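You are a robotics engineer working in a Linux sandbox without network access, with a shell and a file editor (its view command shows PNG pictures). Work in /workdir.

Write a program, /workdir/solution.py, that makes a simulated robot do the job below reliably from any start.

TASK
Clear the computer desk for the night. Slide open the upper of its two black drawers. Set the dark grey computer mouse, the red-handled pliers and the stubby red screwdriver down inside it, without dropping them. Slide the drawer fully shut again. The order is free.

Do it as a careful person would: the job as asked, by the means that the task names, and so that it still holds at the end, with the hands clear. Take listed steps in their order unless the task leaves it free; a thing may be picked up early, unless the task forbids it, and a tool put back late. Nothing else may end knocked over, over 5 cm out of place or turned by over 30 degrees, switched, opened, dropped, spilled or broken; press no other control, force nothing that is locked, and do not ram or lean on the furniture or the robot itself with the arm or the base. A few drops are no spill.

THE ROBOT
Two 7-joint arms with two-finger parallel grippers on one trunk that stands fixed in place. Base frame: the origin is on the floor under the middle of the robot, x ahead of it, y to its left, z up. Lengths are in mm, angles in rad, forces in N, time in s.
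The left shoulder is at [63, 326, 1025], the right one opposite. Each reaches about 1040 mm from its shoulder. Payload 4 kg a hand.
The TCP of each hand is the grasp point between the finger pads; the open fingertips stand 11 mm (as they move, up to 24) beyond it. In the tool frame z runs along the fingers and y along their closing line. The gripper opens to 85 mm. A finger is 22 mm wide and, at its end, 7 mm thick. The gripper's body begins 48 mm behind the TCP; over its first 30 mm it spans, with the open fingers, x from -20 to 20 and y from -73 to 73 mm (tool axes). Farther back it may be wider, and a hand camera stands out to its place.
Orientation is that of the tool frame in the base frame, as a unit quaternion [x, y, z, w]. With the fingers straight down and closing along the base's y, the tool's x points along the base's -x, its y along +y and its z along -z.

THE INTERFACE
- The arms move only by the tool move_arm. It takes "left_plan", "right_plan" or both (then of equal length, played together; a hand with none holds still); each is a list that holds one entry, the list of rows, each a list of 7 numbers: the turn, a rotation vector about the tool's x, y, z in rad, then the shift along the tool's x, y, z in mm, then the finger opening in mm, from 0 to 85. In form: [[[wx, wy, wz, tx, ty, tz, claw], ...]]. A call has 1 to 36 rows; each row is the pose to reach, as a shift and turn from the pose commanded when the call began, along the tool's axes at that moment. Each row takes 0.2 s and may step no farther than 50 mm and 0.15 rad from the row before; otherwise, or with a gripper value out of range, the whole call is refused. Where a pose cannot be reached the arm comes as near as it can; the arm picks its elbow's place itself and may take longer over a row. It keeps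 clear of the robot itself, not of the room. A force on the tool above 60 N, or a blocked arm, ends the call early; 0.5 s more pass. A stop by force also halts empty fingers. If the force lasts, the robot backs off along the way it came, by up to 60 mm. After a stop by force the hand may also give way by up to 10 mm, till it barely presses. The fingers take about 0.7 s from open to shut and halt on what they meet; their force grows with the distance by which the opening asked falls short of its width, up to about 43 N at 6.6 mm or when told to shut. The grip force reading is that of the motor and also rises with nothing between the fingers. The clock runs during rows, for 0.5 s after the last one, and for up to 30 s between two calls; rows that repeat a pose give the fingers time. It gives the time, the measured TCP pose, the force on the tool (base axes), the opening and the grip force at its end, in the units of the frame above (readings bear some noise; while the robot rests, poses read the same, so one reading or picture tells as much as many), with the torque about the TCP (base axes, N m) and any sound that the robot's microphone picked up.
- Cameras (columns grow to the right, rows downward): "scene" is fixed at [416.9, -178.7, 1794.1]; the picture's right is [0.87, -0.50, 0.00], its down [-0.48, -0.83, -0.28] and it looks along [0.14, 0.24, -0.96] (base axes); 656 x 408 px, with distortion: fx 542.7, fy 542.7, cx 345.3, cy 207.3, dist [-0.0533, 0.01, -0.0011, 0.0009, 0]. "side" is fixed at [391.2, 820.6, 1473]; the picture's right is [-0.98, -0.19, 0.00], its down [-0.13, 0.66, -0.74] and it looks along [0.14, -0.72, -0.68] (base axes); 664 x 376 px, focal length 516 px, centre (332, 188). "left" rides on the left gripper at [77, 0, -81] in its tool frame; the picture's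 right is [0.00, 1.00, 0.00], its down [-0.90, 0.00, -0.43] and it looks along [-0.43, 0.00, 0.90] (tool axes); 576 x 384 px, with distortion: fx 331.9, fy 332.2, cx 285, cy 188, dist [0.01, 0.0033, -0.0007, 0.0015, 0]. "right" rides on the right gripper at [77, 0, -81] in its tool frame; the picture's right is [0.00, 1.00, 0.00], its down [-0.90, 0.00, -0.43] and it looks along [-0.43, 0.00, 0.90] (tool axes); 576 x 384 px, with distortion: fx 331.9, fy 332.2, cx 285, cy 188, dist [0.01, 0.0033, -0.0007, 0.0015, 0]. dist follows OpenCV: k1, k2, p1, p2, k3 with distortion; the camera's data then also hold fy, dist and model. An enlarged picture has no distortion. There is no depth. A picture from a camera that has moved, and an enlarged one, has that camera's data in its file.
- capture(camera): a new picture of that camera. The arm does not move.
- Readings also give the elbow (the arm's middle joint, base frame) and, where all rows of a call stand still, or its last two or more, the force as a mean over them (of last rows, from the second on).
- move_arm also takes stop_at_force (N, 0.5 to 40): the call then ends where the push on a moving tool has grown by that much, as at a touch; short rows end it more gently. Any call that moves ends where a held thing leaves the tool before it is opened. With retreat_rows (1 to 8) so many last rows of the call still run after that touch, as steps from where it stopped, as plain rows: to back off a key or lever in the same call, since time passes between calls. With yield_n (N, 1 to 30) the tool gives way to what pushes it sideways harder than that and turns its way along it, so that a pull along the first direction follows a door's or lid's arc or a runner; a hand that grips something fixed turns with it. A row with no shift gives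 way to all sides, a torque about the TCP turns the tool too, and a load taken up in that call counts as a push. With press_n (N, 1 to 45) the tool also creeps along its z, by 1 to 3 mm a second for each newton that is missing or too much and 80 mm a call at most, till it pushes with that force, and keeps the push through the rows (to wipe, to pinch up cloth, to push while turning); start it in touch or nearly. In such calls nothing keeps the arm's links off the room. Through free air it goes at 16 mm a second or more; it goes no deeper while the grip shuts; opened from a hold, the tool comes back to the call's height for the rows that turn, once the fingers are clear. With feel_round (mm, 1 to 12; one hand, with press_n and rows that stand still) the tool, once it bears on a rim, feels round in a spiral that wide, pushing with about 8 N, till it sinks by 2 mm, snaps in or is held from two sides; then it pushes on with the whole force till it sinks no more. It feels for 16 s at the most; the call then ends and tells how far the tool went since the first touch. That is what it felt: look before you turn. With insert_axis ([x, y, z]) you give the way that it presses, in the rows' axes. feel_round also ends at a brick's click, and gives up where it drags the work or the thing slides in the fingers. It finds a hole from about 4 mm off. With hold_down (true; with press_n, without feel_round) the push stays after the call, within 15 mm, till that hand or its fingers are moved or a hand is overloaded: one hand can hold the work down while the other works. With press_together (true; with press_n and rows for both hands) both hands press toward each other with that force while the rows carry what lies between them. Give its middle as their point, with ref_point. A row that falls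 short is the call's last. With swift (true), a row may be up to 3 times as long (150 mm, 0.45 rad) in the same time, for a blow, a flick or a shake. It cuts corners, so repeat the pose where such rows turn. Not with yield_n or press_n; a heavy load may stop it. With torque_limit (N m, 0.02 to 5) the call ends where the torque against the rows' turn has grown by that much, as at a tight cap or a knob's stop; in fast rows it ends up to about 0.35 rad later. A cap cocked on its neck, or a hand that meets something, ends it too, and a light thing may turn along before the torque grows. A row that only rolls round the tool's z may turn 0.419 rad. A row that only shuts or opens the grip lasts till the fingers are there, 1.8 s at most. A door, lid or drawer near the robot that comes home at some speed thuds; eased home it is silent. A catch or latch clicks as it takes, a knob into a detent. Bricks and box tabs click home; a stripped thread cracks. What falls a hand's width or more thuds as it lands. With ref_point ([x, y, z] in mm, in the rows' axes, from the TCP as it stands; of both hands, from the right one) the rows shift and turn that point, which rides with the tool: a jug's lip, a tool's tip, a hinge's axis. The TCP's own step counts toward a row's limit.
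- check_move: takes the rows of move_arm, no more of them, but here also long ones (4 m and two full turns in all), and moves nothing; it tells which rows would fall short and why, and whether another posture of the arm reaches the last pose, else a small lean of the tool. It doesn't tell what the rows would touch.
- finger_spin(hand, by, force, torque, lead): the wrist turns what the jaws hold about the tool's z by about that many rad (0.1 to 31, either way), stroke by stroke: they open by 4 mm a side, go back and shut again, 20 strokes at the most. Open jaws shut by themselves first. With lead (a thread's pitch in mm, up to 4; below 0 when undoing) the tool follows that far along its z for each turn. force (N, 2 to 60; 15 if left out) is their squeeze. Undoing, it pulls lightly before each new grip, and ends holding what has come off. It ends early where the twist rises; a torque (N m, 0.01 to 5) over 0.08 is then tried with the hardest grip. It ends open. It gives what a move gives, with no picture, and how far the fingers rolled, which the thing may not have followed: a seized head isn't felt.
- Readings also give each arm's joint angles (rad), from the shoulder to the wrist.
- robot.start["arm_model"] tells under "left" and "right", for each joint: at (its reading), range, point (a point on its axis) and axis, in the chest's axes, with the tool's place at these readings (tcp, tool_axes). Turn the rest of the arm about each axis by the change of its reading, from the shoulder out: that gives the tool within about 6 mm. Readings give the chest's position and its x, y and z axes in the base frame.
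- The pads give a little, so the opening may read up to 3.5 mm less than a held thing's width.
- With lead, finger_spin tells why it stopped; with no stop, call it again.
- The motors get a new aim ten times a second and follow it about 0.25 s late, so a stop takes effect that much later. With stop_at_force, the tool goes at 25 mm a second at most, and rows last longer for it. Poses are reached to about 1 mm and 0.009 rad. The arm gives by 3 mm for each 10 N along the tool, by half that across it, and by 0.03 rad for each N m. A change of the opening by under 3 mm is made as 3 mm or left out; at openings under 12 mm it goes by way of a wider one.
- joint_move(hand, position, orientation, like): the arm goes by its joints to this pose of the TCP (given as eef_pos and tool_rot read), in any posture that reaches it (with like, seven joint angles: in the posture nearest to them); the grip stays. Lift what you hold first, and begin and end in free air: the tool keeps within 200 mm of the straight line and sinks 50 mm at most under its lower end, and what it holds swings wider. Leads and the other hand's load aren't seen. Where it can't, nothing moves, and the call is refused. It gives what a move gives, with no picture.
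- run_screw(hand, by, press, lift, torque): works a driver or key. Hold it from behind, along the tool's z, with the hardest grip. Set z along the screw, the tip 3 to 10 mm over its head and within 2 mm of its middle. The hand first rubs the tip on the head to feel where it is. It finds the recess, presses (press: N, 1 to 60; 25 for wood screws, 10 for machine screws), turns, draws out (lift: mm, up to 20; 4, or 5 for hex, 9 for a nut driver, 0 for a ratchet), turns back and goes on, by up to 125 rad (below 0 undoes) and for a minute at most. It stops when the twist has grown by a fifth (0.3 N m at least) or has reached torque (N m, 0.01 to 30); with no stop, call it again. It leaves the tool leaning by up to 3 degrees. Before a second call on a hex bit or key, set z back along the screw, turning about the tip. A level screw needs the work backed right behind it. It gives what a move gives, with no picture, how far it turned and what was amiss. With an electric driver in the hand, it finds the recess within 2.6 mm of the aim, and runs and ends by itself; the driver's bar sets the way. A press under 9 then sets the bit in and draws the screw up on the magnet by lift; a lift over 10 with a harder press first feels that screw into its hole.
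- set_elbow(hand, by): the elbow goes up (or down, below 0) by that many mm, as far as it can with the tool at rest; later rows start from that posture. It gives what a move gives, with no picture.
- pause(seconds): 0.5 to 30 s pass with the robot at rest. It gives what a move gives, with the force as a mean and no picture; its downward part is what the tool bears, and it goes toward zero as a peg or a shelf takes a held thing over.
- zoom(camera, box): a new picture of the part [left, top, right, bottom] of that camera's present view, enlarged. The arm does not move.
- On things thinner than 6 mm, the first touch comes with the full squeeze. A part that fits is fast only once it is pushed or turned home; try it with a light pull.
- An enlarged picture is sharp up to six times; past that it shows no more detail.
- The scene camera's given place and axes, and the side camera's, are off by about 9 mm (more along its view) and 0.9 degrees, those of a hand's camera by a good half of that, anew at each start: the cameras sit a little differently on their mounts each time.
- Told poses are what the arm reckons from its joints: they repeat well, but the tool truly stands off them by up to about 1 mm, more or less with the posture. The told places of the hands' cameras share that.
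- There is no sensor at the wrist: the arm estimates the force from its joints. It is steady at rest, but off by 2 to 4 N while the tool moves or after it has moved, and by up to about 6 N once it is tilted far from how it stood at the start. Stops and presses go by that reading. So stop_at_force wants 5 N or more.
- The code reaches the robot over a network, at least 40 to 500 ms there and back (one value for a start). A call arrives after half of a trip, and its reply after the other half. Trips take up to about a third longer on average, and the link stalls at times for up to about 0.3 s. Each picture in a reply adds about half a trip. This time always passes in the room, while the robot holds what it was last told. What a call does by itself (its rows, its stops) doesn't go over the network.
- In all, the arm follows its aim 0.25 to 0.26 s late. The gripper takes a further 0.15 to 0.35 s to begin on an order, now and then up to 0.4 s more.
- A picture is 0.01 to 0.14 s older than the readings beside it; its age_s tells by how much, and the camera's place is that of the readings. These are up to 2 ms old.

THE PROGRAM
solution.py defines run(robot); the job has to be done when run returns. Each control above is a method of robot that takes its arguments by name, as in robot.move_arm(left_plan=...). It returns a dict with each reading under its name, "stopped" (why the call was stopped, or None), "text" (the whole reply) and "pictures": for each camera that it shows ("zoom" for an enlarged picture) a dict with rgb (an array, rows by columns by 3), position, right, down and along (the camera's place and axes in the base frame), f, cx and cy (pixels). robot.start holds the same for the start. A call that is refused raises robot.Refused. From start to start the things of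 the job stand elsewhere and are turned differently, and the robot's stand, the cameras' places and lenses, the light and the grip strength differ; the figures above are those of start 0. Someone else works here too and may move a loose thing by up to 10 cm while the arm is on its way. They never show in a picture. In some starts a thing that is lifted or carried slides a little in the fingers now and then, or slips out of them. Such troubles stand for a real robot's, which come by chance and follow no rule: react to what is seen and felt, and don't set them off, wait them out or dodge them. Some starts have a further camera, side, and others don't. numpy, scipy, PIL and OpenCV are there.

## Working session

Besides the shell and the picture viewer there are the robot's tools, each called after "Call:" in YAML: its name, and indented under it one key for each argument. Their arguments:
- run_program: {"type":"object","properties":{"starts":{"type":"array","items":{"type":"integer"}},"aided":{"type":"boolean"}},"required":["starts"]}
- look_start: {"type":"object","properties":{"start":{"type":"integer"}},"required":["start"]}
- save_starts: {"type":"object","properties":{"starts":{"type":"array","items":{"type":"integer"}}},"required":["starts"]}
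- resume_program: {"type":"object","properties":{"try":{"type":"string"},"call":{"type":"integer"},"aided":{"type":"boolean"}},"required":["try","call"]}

Start 0 reads:
t: 0.0
left_eef_pos: [478.0, 259.2, 1048.7]
left_tool_rot: [-0.001, 1.0, 0.0, 0.0]
left_ft_force: [0.0, 0.0, 0.0]
left_torque: [0.0, 0.0, 0.0]
left_grip_width: 85.2
left_grasp_force: 0.1
left_joint angles: [2.447, -0.81, 1.449, 1.543, 0.808, 1.679, 2.201]
left_elbow: [298.0, 514.1, 1320.3]
right_eef_pos: [432.5, -157.2, 1069.5]
right_tool_rot: [0.0, 1.0, 0.001, 0.001]
right_ft_force: [0.0, 0.0, 0.0]
right_torque: [0.0, 0.0, 0.0]
right_grip_width: 85.2
right_grasp_force: 0.0
right_joint angles: [-0.119, 0.328, -0.768, 1.485, 0.229, 1.419, 2.485]
right_elbow: [190.0, -352.9, 1424.0]
chest position: [0.1, 0.0, 1025.0]
chest axes: [[1.0, 0.0, 0.0], [0.0, 1.0, 0.0], [0.0, 0.0, 1.0]]
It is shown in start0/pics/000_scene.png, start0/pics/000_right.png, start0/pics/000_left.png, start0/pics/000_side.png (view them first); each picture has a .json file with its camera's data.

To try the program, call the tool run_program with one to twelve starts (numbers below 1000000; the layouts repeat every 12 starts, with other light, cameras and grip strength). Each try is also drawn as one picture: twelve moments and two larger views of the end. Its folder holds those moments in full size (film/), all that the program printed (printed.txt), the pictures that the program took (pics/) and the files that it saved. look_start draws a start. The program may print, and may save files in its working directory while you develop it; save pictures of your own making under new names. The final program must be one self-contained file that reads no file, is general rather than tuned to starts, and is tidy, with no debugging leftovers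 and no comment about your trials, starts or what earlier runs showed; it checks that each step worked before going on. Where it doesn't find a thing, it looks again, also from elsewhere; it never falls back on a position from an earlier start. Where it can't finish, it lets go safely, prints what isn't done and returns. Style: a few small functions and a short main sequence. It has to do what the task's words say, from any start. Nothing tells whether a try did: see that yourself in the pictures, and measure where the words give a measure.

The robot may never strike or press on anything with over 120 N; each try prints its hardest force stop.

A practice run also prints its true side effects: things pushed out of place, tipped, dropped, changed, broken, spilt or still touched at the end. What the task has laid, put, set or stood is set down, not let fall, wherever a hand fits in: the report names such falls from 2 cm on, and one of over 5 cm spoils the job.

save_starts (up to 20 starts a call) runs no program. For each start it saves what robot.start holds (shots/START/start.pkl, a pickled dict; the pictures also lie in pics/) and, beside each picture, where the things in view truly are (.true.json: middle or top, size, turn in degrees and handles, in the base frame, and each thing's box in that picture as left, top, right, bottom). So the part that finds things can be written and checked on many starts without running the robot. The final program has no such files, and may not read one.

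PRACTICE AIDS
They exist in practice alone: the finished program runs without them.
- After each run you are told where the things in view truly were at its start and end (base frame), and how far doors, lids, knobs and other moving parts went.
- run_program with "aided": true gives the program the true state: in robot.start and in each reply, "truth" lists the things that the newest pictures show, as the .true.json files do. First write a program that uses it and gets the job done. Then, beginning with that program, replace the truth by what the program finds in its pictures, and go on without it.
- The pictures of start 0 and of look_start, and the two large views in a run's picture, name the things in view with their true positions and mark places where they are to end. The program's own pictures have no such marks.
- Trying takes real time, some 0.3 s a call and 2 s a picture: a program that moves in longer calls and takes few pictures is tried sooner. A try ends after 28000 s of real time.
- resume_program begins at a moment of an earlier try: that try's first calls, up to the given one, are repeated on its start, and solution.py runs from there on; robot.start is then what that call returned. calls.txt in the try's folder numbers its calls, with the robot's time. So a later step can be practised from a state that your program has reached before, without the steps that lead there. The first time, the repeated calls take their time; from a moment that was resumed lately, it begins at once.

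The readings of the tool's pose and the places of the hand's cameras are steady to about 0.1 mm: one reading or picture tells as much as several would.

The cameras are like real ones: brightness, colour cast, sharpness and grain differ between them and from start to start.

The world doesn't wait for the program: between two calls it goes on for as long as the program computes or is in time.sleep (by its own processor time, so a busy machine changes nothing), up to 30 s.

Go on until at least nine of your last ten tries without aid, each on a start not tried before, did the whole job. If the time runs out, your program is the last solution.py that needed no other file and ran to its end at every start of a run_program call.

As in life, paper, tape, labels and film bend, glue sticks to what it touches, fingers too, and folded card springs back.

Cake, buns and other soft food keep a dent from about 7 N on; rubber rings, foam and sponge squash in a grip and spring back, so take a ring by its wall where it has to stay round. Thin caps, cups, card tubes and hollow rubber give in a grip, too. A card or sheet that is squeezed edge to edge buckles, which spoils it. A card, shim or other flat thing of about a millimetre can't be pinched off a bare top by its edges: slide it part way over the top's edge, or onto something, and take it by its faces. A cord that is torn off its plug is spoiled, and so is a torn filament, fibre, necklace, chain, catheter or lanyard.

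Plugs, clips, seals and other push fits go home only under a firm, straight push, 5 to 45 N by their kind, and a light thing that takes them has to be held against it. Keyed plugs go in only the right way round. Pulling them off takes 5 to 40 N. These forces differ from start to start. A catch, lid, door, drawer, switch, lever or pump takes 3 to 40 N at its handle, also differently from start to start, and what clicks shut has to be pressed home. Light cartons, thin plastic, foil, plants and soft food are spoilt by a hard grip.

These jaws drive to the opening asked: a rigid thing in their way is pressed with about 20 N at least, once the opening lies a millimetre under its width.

```bash
cd /workdir; ls -laR . | head -50; cat start0/pics/*.json; nproc; free -g; python3 -c "import cv2, scipy, numpy, sys; print(cv2.__version__, scipy.__version__, numpy.__version__, sys.version)"
```

```text
.:
total 16
drwxr-xr-x  4 agent agent 4096 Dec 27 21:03 .
drwxr-xr-x 22 root  root  4096 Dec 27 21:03 ..
drwxr-xr-x  2 agent agent 4096 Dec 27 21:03 pics
drwxr-xr-x  3 agent agent 4096 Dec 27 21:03 start0

./pics:
total 8
drwxr-xr-x 2 agent agent 4096 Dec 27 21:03 .
drwxr-xr-x 4 agent agent 4096 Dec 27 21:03 ..

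./start0:
total 12
drwxr-xr-x 3 agent agent 4096 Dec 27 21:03 .
drwxr-xr-x 4 agent agent 4096 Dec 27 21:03 ..
drwxr-xr-x 2 agent agent 4096 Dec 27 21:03 pics

./start0/pics:
total 1416
drwxr-xr-x 2 agent agent   4096 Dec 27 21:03 .
drwxr-xr-x 3 agent agent   4096 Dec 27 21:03 ..
-rw-r--r-- 1 agent agent    270 Jan  1  1970 000_left.json
-rw-r--r-- 1 agent agent 297048 Jan  1  1970 000_left.png
-rw-r--r-- 1 agent agent    270 Jan  1  1970 000_right.json
-rw-r--r-- 1 agent agent 275684 Jan  1  1970 000_right.png
-rw-r--r-- 1 agent agent    272 Jan  1  1970 000_scene.json
-rw-r--r-- 1 agent agent 423329 Jan  1  1970 000_scene.png
-rw-r--r-- 1 agent agent    196 Jan  1  1970 000_side.json
-rw-r--r-- 1 agent agent 418194 Jan  1  1970 000_side.png
{"position": [401.3, 258.8, 1130.5], "right": [-0.0026, 1.0, -0.0009], "down": [0.9022, 0.0027, 0.4313], "along": [0.4313, 0.0003, -0.9022], "f": 331.9, "cx": 285.0, "cy": 188.0, "fy": 332.2, "dist": [0.01, 0.0033, -0.0007, 0.0015, 0], "model": "radial", "age_s": 0.032}{"position": [355.6, -157.8, 1150.3], "right": [-0.0013, 1.0, 0.0004], "down": [0.9018, 0.0011, 0.4323], "along": [0.4323, 0.0009, -0.9018], "f": 331.9, "cx": 285.0, "cy": 188.0, "fy": 332.2, "dist": [0.01, 0.0033, -0.0007, 0.0015, 0], "model": "radial", "age_s": 0.023}{"position": [416.9, -178.7, 1794.1], "right": [0.8655, -0.5009, 0.0], "down": [-0.4804, -0.8301, -0.283], "along": [0.1418, 0.245, -0.9591], "f": 542.7, "cx": 345.3, "cy": 207.3, "fy": 542.7, "dist": [-0.0533, 0.01, -0.0011, 0.0009, 0], "model": "radial", "age_s": 0.019}{"position": [391.2, 820.6, 1473.0], "right": [-0.9813, -0.1923, 0.0], "down": [-0.1303, 0.6646, -0.7357], "along": [0.1415, -0.722, -0.6773], "f": 516.5, "cx": 332.0, "cy": 188.0, "age_s": 0.026}2
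               total        used        free      shared  buff/cache   available
Mem:               3           0           3           0           0           3
Swap:              0           0           0
4.12.0 1.16.1 2.3.5 3.13.15 (main, Aug  5 2026, 12:25:43) [GCC 15.3.0]
```

View /workdir/start0/pics/000_scene.png

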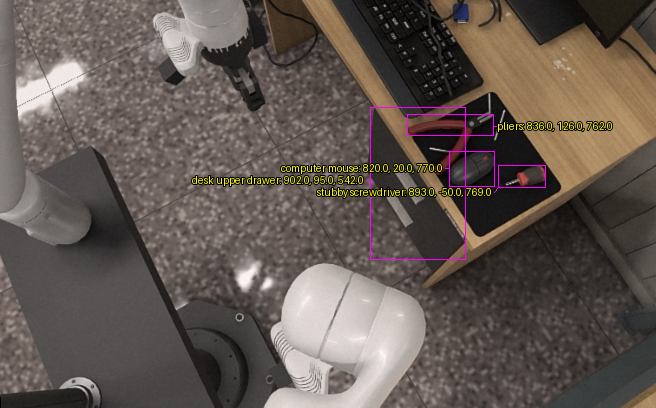

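View /workdir/start0/pics/000_right.png

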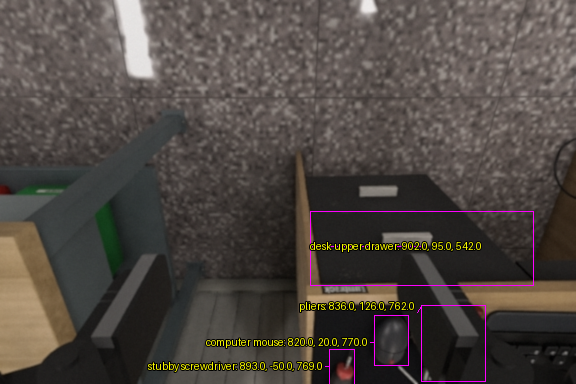

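View /workdir/start0/pics/000_left.png

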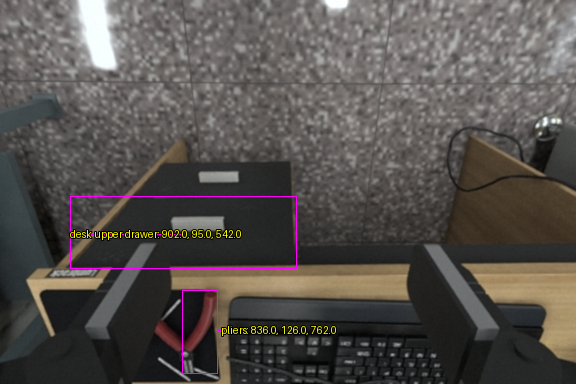

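View /workdir/start0/pics/000_side.png

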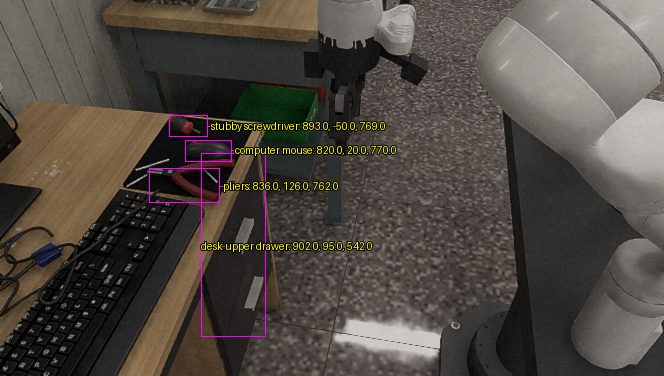

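Call:
save_starts:
  starts: [0,1,2,3,4,5,6,7,8,9,10,11,12,13,14,15,16,17,18,19]

```text
shots/0: start.pkl, pics/000_scene.true.json, pics/000_right.true.json, pics/000_left.true.json, pics/000_side.true.json
shots/1: start.pkl, pics/000_scene.true.json, pics/000_right.true.json, pics/000_left.true.json, pics/000_side.true.json
shots/2: start.pkl, pics/000_scene.true.json, pics/000_right.true.json, pics/000_left.true.json, pics/000_side.true.json
shots/3: start.pkl, pics/000_scene.true.json, pics/000_right.true.json, pics/000_left.true.json, pics/000_side.true.json
shots/4: start.pkl, pics/000_scene.true.json, pics/000_right.true.json, pics/000_left.true.json, pics/000_side.true.json
shots/5: start.pkl, pics/000_scene.true.json, pics/000_right.true.json, pics/000_left.true.json, pics/000_side.true.json
shots/6: start.pkl, pics/000_scene.true.json, pics/000_right.true.json, pics/000_left.true.json, pics/000_side.true.json
shots/7: start.pkl, pics/000_scene.true.json, pics/000_right.true.json, pics/000_left.true.json, pics/000_side.true.json
shots/8: start.pkl, pics/000_scene.true.json, pics/000_right.true.json, pics/000_left.true.json, pics/000_side.true.json
shots/9: start.pkl, pics/000_scene.true.json, pics/000_right.true.json, pics/000_left.true.json, pics/000_side.true.json
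shots/10: start.pkl, pics/000_scene.true.json, pics/000_right.true.json, pics/000_left.true.json, pics/000_side.true.json
shots/11: start.pkl, pics/000_scene.true.json, pics/000_right.true.json, pics/000_left.true.json, pics/000_side.true.json
shots/12: start.pkl, pics/000_scene.true.json, pics/000_right.true.json, pics/000_left.true.json, pics/000_side.true.json
shots/13: start.pkl, pics/000_scene.true.json, pics/000_right.true.json, pics/000_left.true.json, pics/000_side.true.json
shots/14: start.pkl, pics/000_scene.true.json, pics/000_right.true.json, pics/000_left.true.json, pics/000_side.true.json
shots/15: start.pkl, pics/000_scene.true.json, pics/000_right.true.json, pics/000_left.true.json, pics/000_side.true.json
shots/16: start.pkl, pics/000_scene.true.json, pics/000_right.true.json, pics/000_left.true.json, pics/000_side.true.json
shots/17: start.pkl, pics/000_scene.true.json, pics/000_right.true.json, pics/000_left.true.json, pics/000_side.true.json
shots/18: start.pkl, pics/000_scene.true.json, pics/000_right.true.json, pics/000_left.true.json, pics/000_side.true.json
shots/19: start.pkl, pics/000_scene.true.json, pics/000_right.true.json, pics/000_left.true.json, pics/000_side.true.json
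```

```bash
cd /workdir; ls shots/0 shots/0/pics; cat shots/0/pics/000_scene.true.json; echo; python3 -c "
import pickle
s=pickle.load(open('shots/0/start.pkl','rb'))
for k,v in s.items():
    if k=='pictures':
        for c,p in v.items(): print(c,{a:(b if a!='rgb' else b.shape) for a,b in p.items()})
    else: print(k,repr(v))
"
```

```text
shots/0:
pics
start.pkl

shots/0/pics:
000_left.json
000_left.png
000_left.true.json
000_right.json
000_right.png
000_right.true.json
000_scene.json
000_scene.png
000_scene.true.json
000_side.json
000_side.png
000_side.true.json
{"time_s": 0.0, "things": [{"name": "desk upper drawer", "centre": [902.0, 95.0, 542.0], "handles": [[731.0, 93.0, 589.0]], "moves": "slides", "axis": [-1.0, -0.02, 0.0], "now": 0.0, "shut_open": [0.0, 362.0], "box": [370, 107, 465, 259]}, {"name": "computer mouse", "centre": [820.0, 20.0, 770.0], "size": [102.0, 54.0, 35.0], "yaw": 0.0, "tilt": 0, "foot_top_z": [753.0, 788.0], "box": [449, 151, 494, 186]}, {"name": "pliers", "centre": [836.0, 126.0, 762.0], "size": [171.0, 73.0, 24.0], "yaw": 0.0, "tilt": 2, "foot_top_z": [747.0, 776.0], "box": [407, 114, 493, 135]}, {"name": "stubby screwdriver", "centre": [893.0, -50.0, 769.0], "size": [95.0, 36.0, 33.0], "yaw": 168.0, "tilt": 0, "foot_top_z": [753.0, 786.0], "handles": [[918.0, -56.0, 769.0]], "box": [498, 165, 545, 187]}]}
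stopped None
text 't: 0.0\nleft_eef_pos: [478.0, 259.2, 1048.7]\nleft_tool_rot: [-0.001, 1.0, 0.0, 0.0]\nleft_ft_force: [0.0, 0.0, 0.0]\nleft_torque: [0.0, 0.0, 0.0]\nleft_grip_width: 85.2\nleft_grasp_force: 0.1\nleft_joint angles: [2.447, -0.81, 1.449, 1.543, 0.808, 1.679, 2.201]\nleft_elbow: [298.0, 514.1, 1320.3]\nright_eef_pos: [432.5, -157.2, 1069.5]\nright_tool_rot: [0.0, 1.0, 0.001, 0.001]\nright_ft_force: [0.0, 0.0, 0.0]\nright_torque: [0.0, 0.0, 0.0]\nright_grip_width: 85.2\nright_grasp_force: 0.0\nright_joint angles: [-0.119, 0.328, -0.768, 1.485, 0.229, 1.419, 2.485]\nright_elbow: [190.0, -352.9, 1424.0]\nchest position: [0.1, 0.0, 1025.0]\nchest axes: [[1.0, 0.0, 0.0], [0.0, 1.0, 0.0], [0.0, 0.0, 1.0]]'
t 0.0
left_eef_pos [478.0, 259.2, 1048.7]
left_tool_rot [-0.001, 1.0, 0.0, 0.0]
left_ft_force [0.0, 0.0, 0.0]
left_torque [0.0, 0.0, 0.0]
left_grip_width 85.2
left_grasp_force 0.1
left_joint angles [2.447, -0.81, 1.449, 1.543, 0.808, 1.679, 2.201]
left_elbow [298.0, 514.1, 1320.3]
right_eef_pos [432.5, -157.2, 1069.5]
right_tool_rot [0.0, 1.0, 0.001, 0.001]
right_ft_force [0.0, 0.0, 0.0]
right_torque [0.0, 0.0, 0.0]
right_grip_width 85.2
right_grasp_force 0.0
right_joint angles [-0.119, 0.328, -0.768, 1.485, 0.229, 1.419, 2.485]
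right_elbow [190.0, -352.9, 1424.0]
chest position [0.1, 0.0, 1025.0]
chest axes [[1.0, 0.0, 0.0], [0.0, 1.0, 0.0], [0.0, 0.0, 1.0]]
scene {'position': array([ 416.9, -178.7, 1794.1]), 'right': array([ 0.8655, -0.5009,  0.    ]), 'down': array([-0.4804, -0.8301, -0.283 ]), 'along': array([ 0.1418,  0.245 , -0.9591]), 'f': 542.7, 'cx': 345.3, 'cy': 207.3, 'fy': 542.7, 'dist': array([-0.0533,  0.01  , -0.0011,  0.0009,  0.    ]), 'model': 'radial', 'age_s': 0.019, 'rgb': (408, 656, 3)}
right {'position': array([ 355.6, -157.8, 1150.3]), 'right': array([-1.3e-03,  1.0e+00,  4.0e-04]), 'down': array([0.9018, 0.0011, 0.4323]), 'along': array([ 4.323e-01,  9.000e-04, -9.018e-01]), 'f': 331.9, 'cx': 285.0, 'cy': 188.0, 'fy': 332.2, 'dist': array([ 0.01  ,  0.0033, -0.0007,  0.0015,  0.    ]), 'model': 'radial', 'age_s': 0.023, 'rgb': (384, 576, 3)}
left {'position': array([ 401.3,  258.8, 1130.5]), 'right': array([-2.6e-03,  1.0e+00, -9.0e-04]), 'down': array([0.9022, 0.0027, 0.4313]), 'along': array([ 4.313e-01,  3.000e-04, -9.022e-01]), 'f': 331.9, 'cx': 285.0, 'cy': 188.0, 'fy': 332.2, 'dist': array([ 0.01  ,  0.0033, -0.0007,  0.0015,  0.    ]), 'model': 'radial', 'age_s': 0.032, 'rgb': (384, 576, 3)}
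side {'position': array([ 391.2,  820.6, 1473. ]), 'right': array([-0.9813, -0.1923,  0.    ]), 'down': array([-0.1303,  0.6646, -0.7357]), 'along': array([ 0.1415, -0.722 , -0.6773]), 'f': 516.5, 'cx': 332.0, 'cy': 188.0, 'age_s': 0.026, 'rgb': (376, 664, 3)}
arm_model {'left': {'at': [2.44643, -0.80931, 1.44827, 1.54217, 0.80826, 1.67901, 2.20051], 'range': [[-3.05433, 3.05433], [-2.19911, 2.19911], [-3.05433, 3.05433], [0.03491, 2.53073], [-3.05433, 3.05433], [-2.04204, 2.04204], [-3.05433, 3.05433]], 'point': [[60.0, 330.0, -128.4], [63.4, 325.9, 0.0], [184.5, 418.5, 145.2], [297.6, 513.8, 294.9], [416.0, 344.3, 322.0], [478.0, 259.2, 333.5], [477.9, 259.2, 166.0]], 'axis': [[0.0, 0.0, -1.0], [0.6405, -0.768, 0.0], [0.5559, 0.4636, 0.69], [0.6042, 0.3447, -0.7184], [0.5866, -0.8026, 0.1082], [0.8073, 0.5901, 0.0007], [0.0007, 0.0003, -1.0]], 'slides': [False, False, False, False, False, False, False], 'tcp': [478.0, 259.2, 24.0], 'tool_axes': [[-1.0, -0.0016, -0.0007], [-0.0016, 1.0, 0.0003], [0.0007, 0.0003, -1.0]]}, 'right': {'at': [-0.11903, 0.32865, -0.76847, 1.48458, 0.22864, 1.41825, 2.485], 'range': [[-3.05433, 3.05433], [-2.19911, 2.19911], [-3.05433, 3.05433], [0.03491, 2.53073], [-3.05433, 3.05433], [-2.04204, 2.04204], [-3.05433, 3.05433]], 'point': [[60.0, -330.0, -128.4], [59.4, -335.3, 0.0], [126.0, -349.7, 199.1], [189.8, -352.7, 399.7], [349.4, -221.8, 369.9], [432.2, -157.7, 354.0], [432.4, -157.3, 186.6]], 'axis': [[0.0, 0.0, 1.0], [0.1187, 0.9929, 0.0], [-0.3204, 0.0383, -0.9465], [-0.5679, 0.792, 0.2243], [-0.7829, -0.6038, 0.1497], [-0.6107, 0.7919, 0.0002], [-0.0016, -0.0015, 1.0]], 'slides': [False, False, False, False, False, False, False], 'tcp': [432.6, -157.1, 44.5], 'tool_axes': [[-1.0, -0.0003, -0.0016], [-0.0003, 1.0, 0.0015], [0.0016, 0.0015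, -1.0]]}}
```

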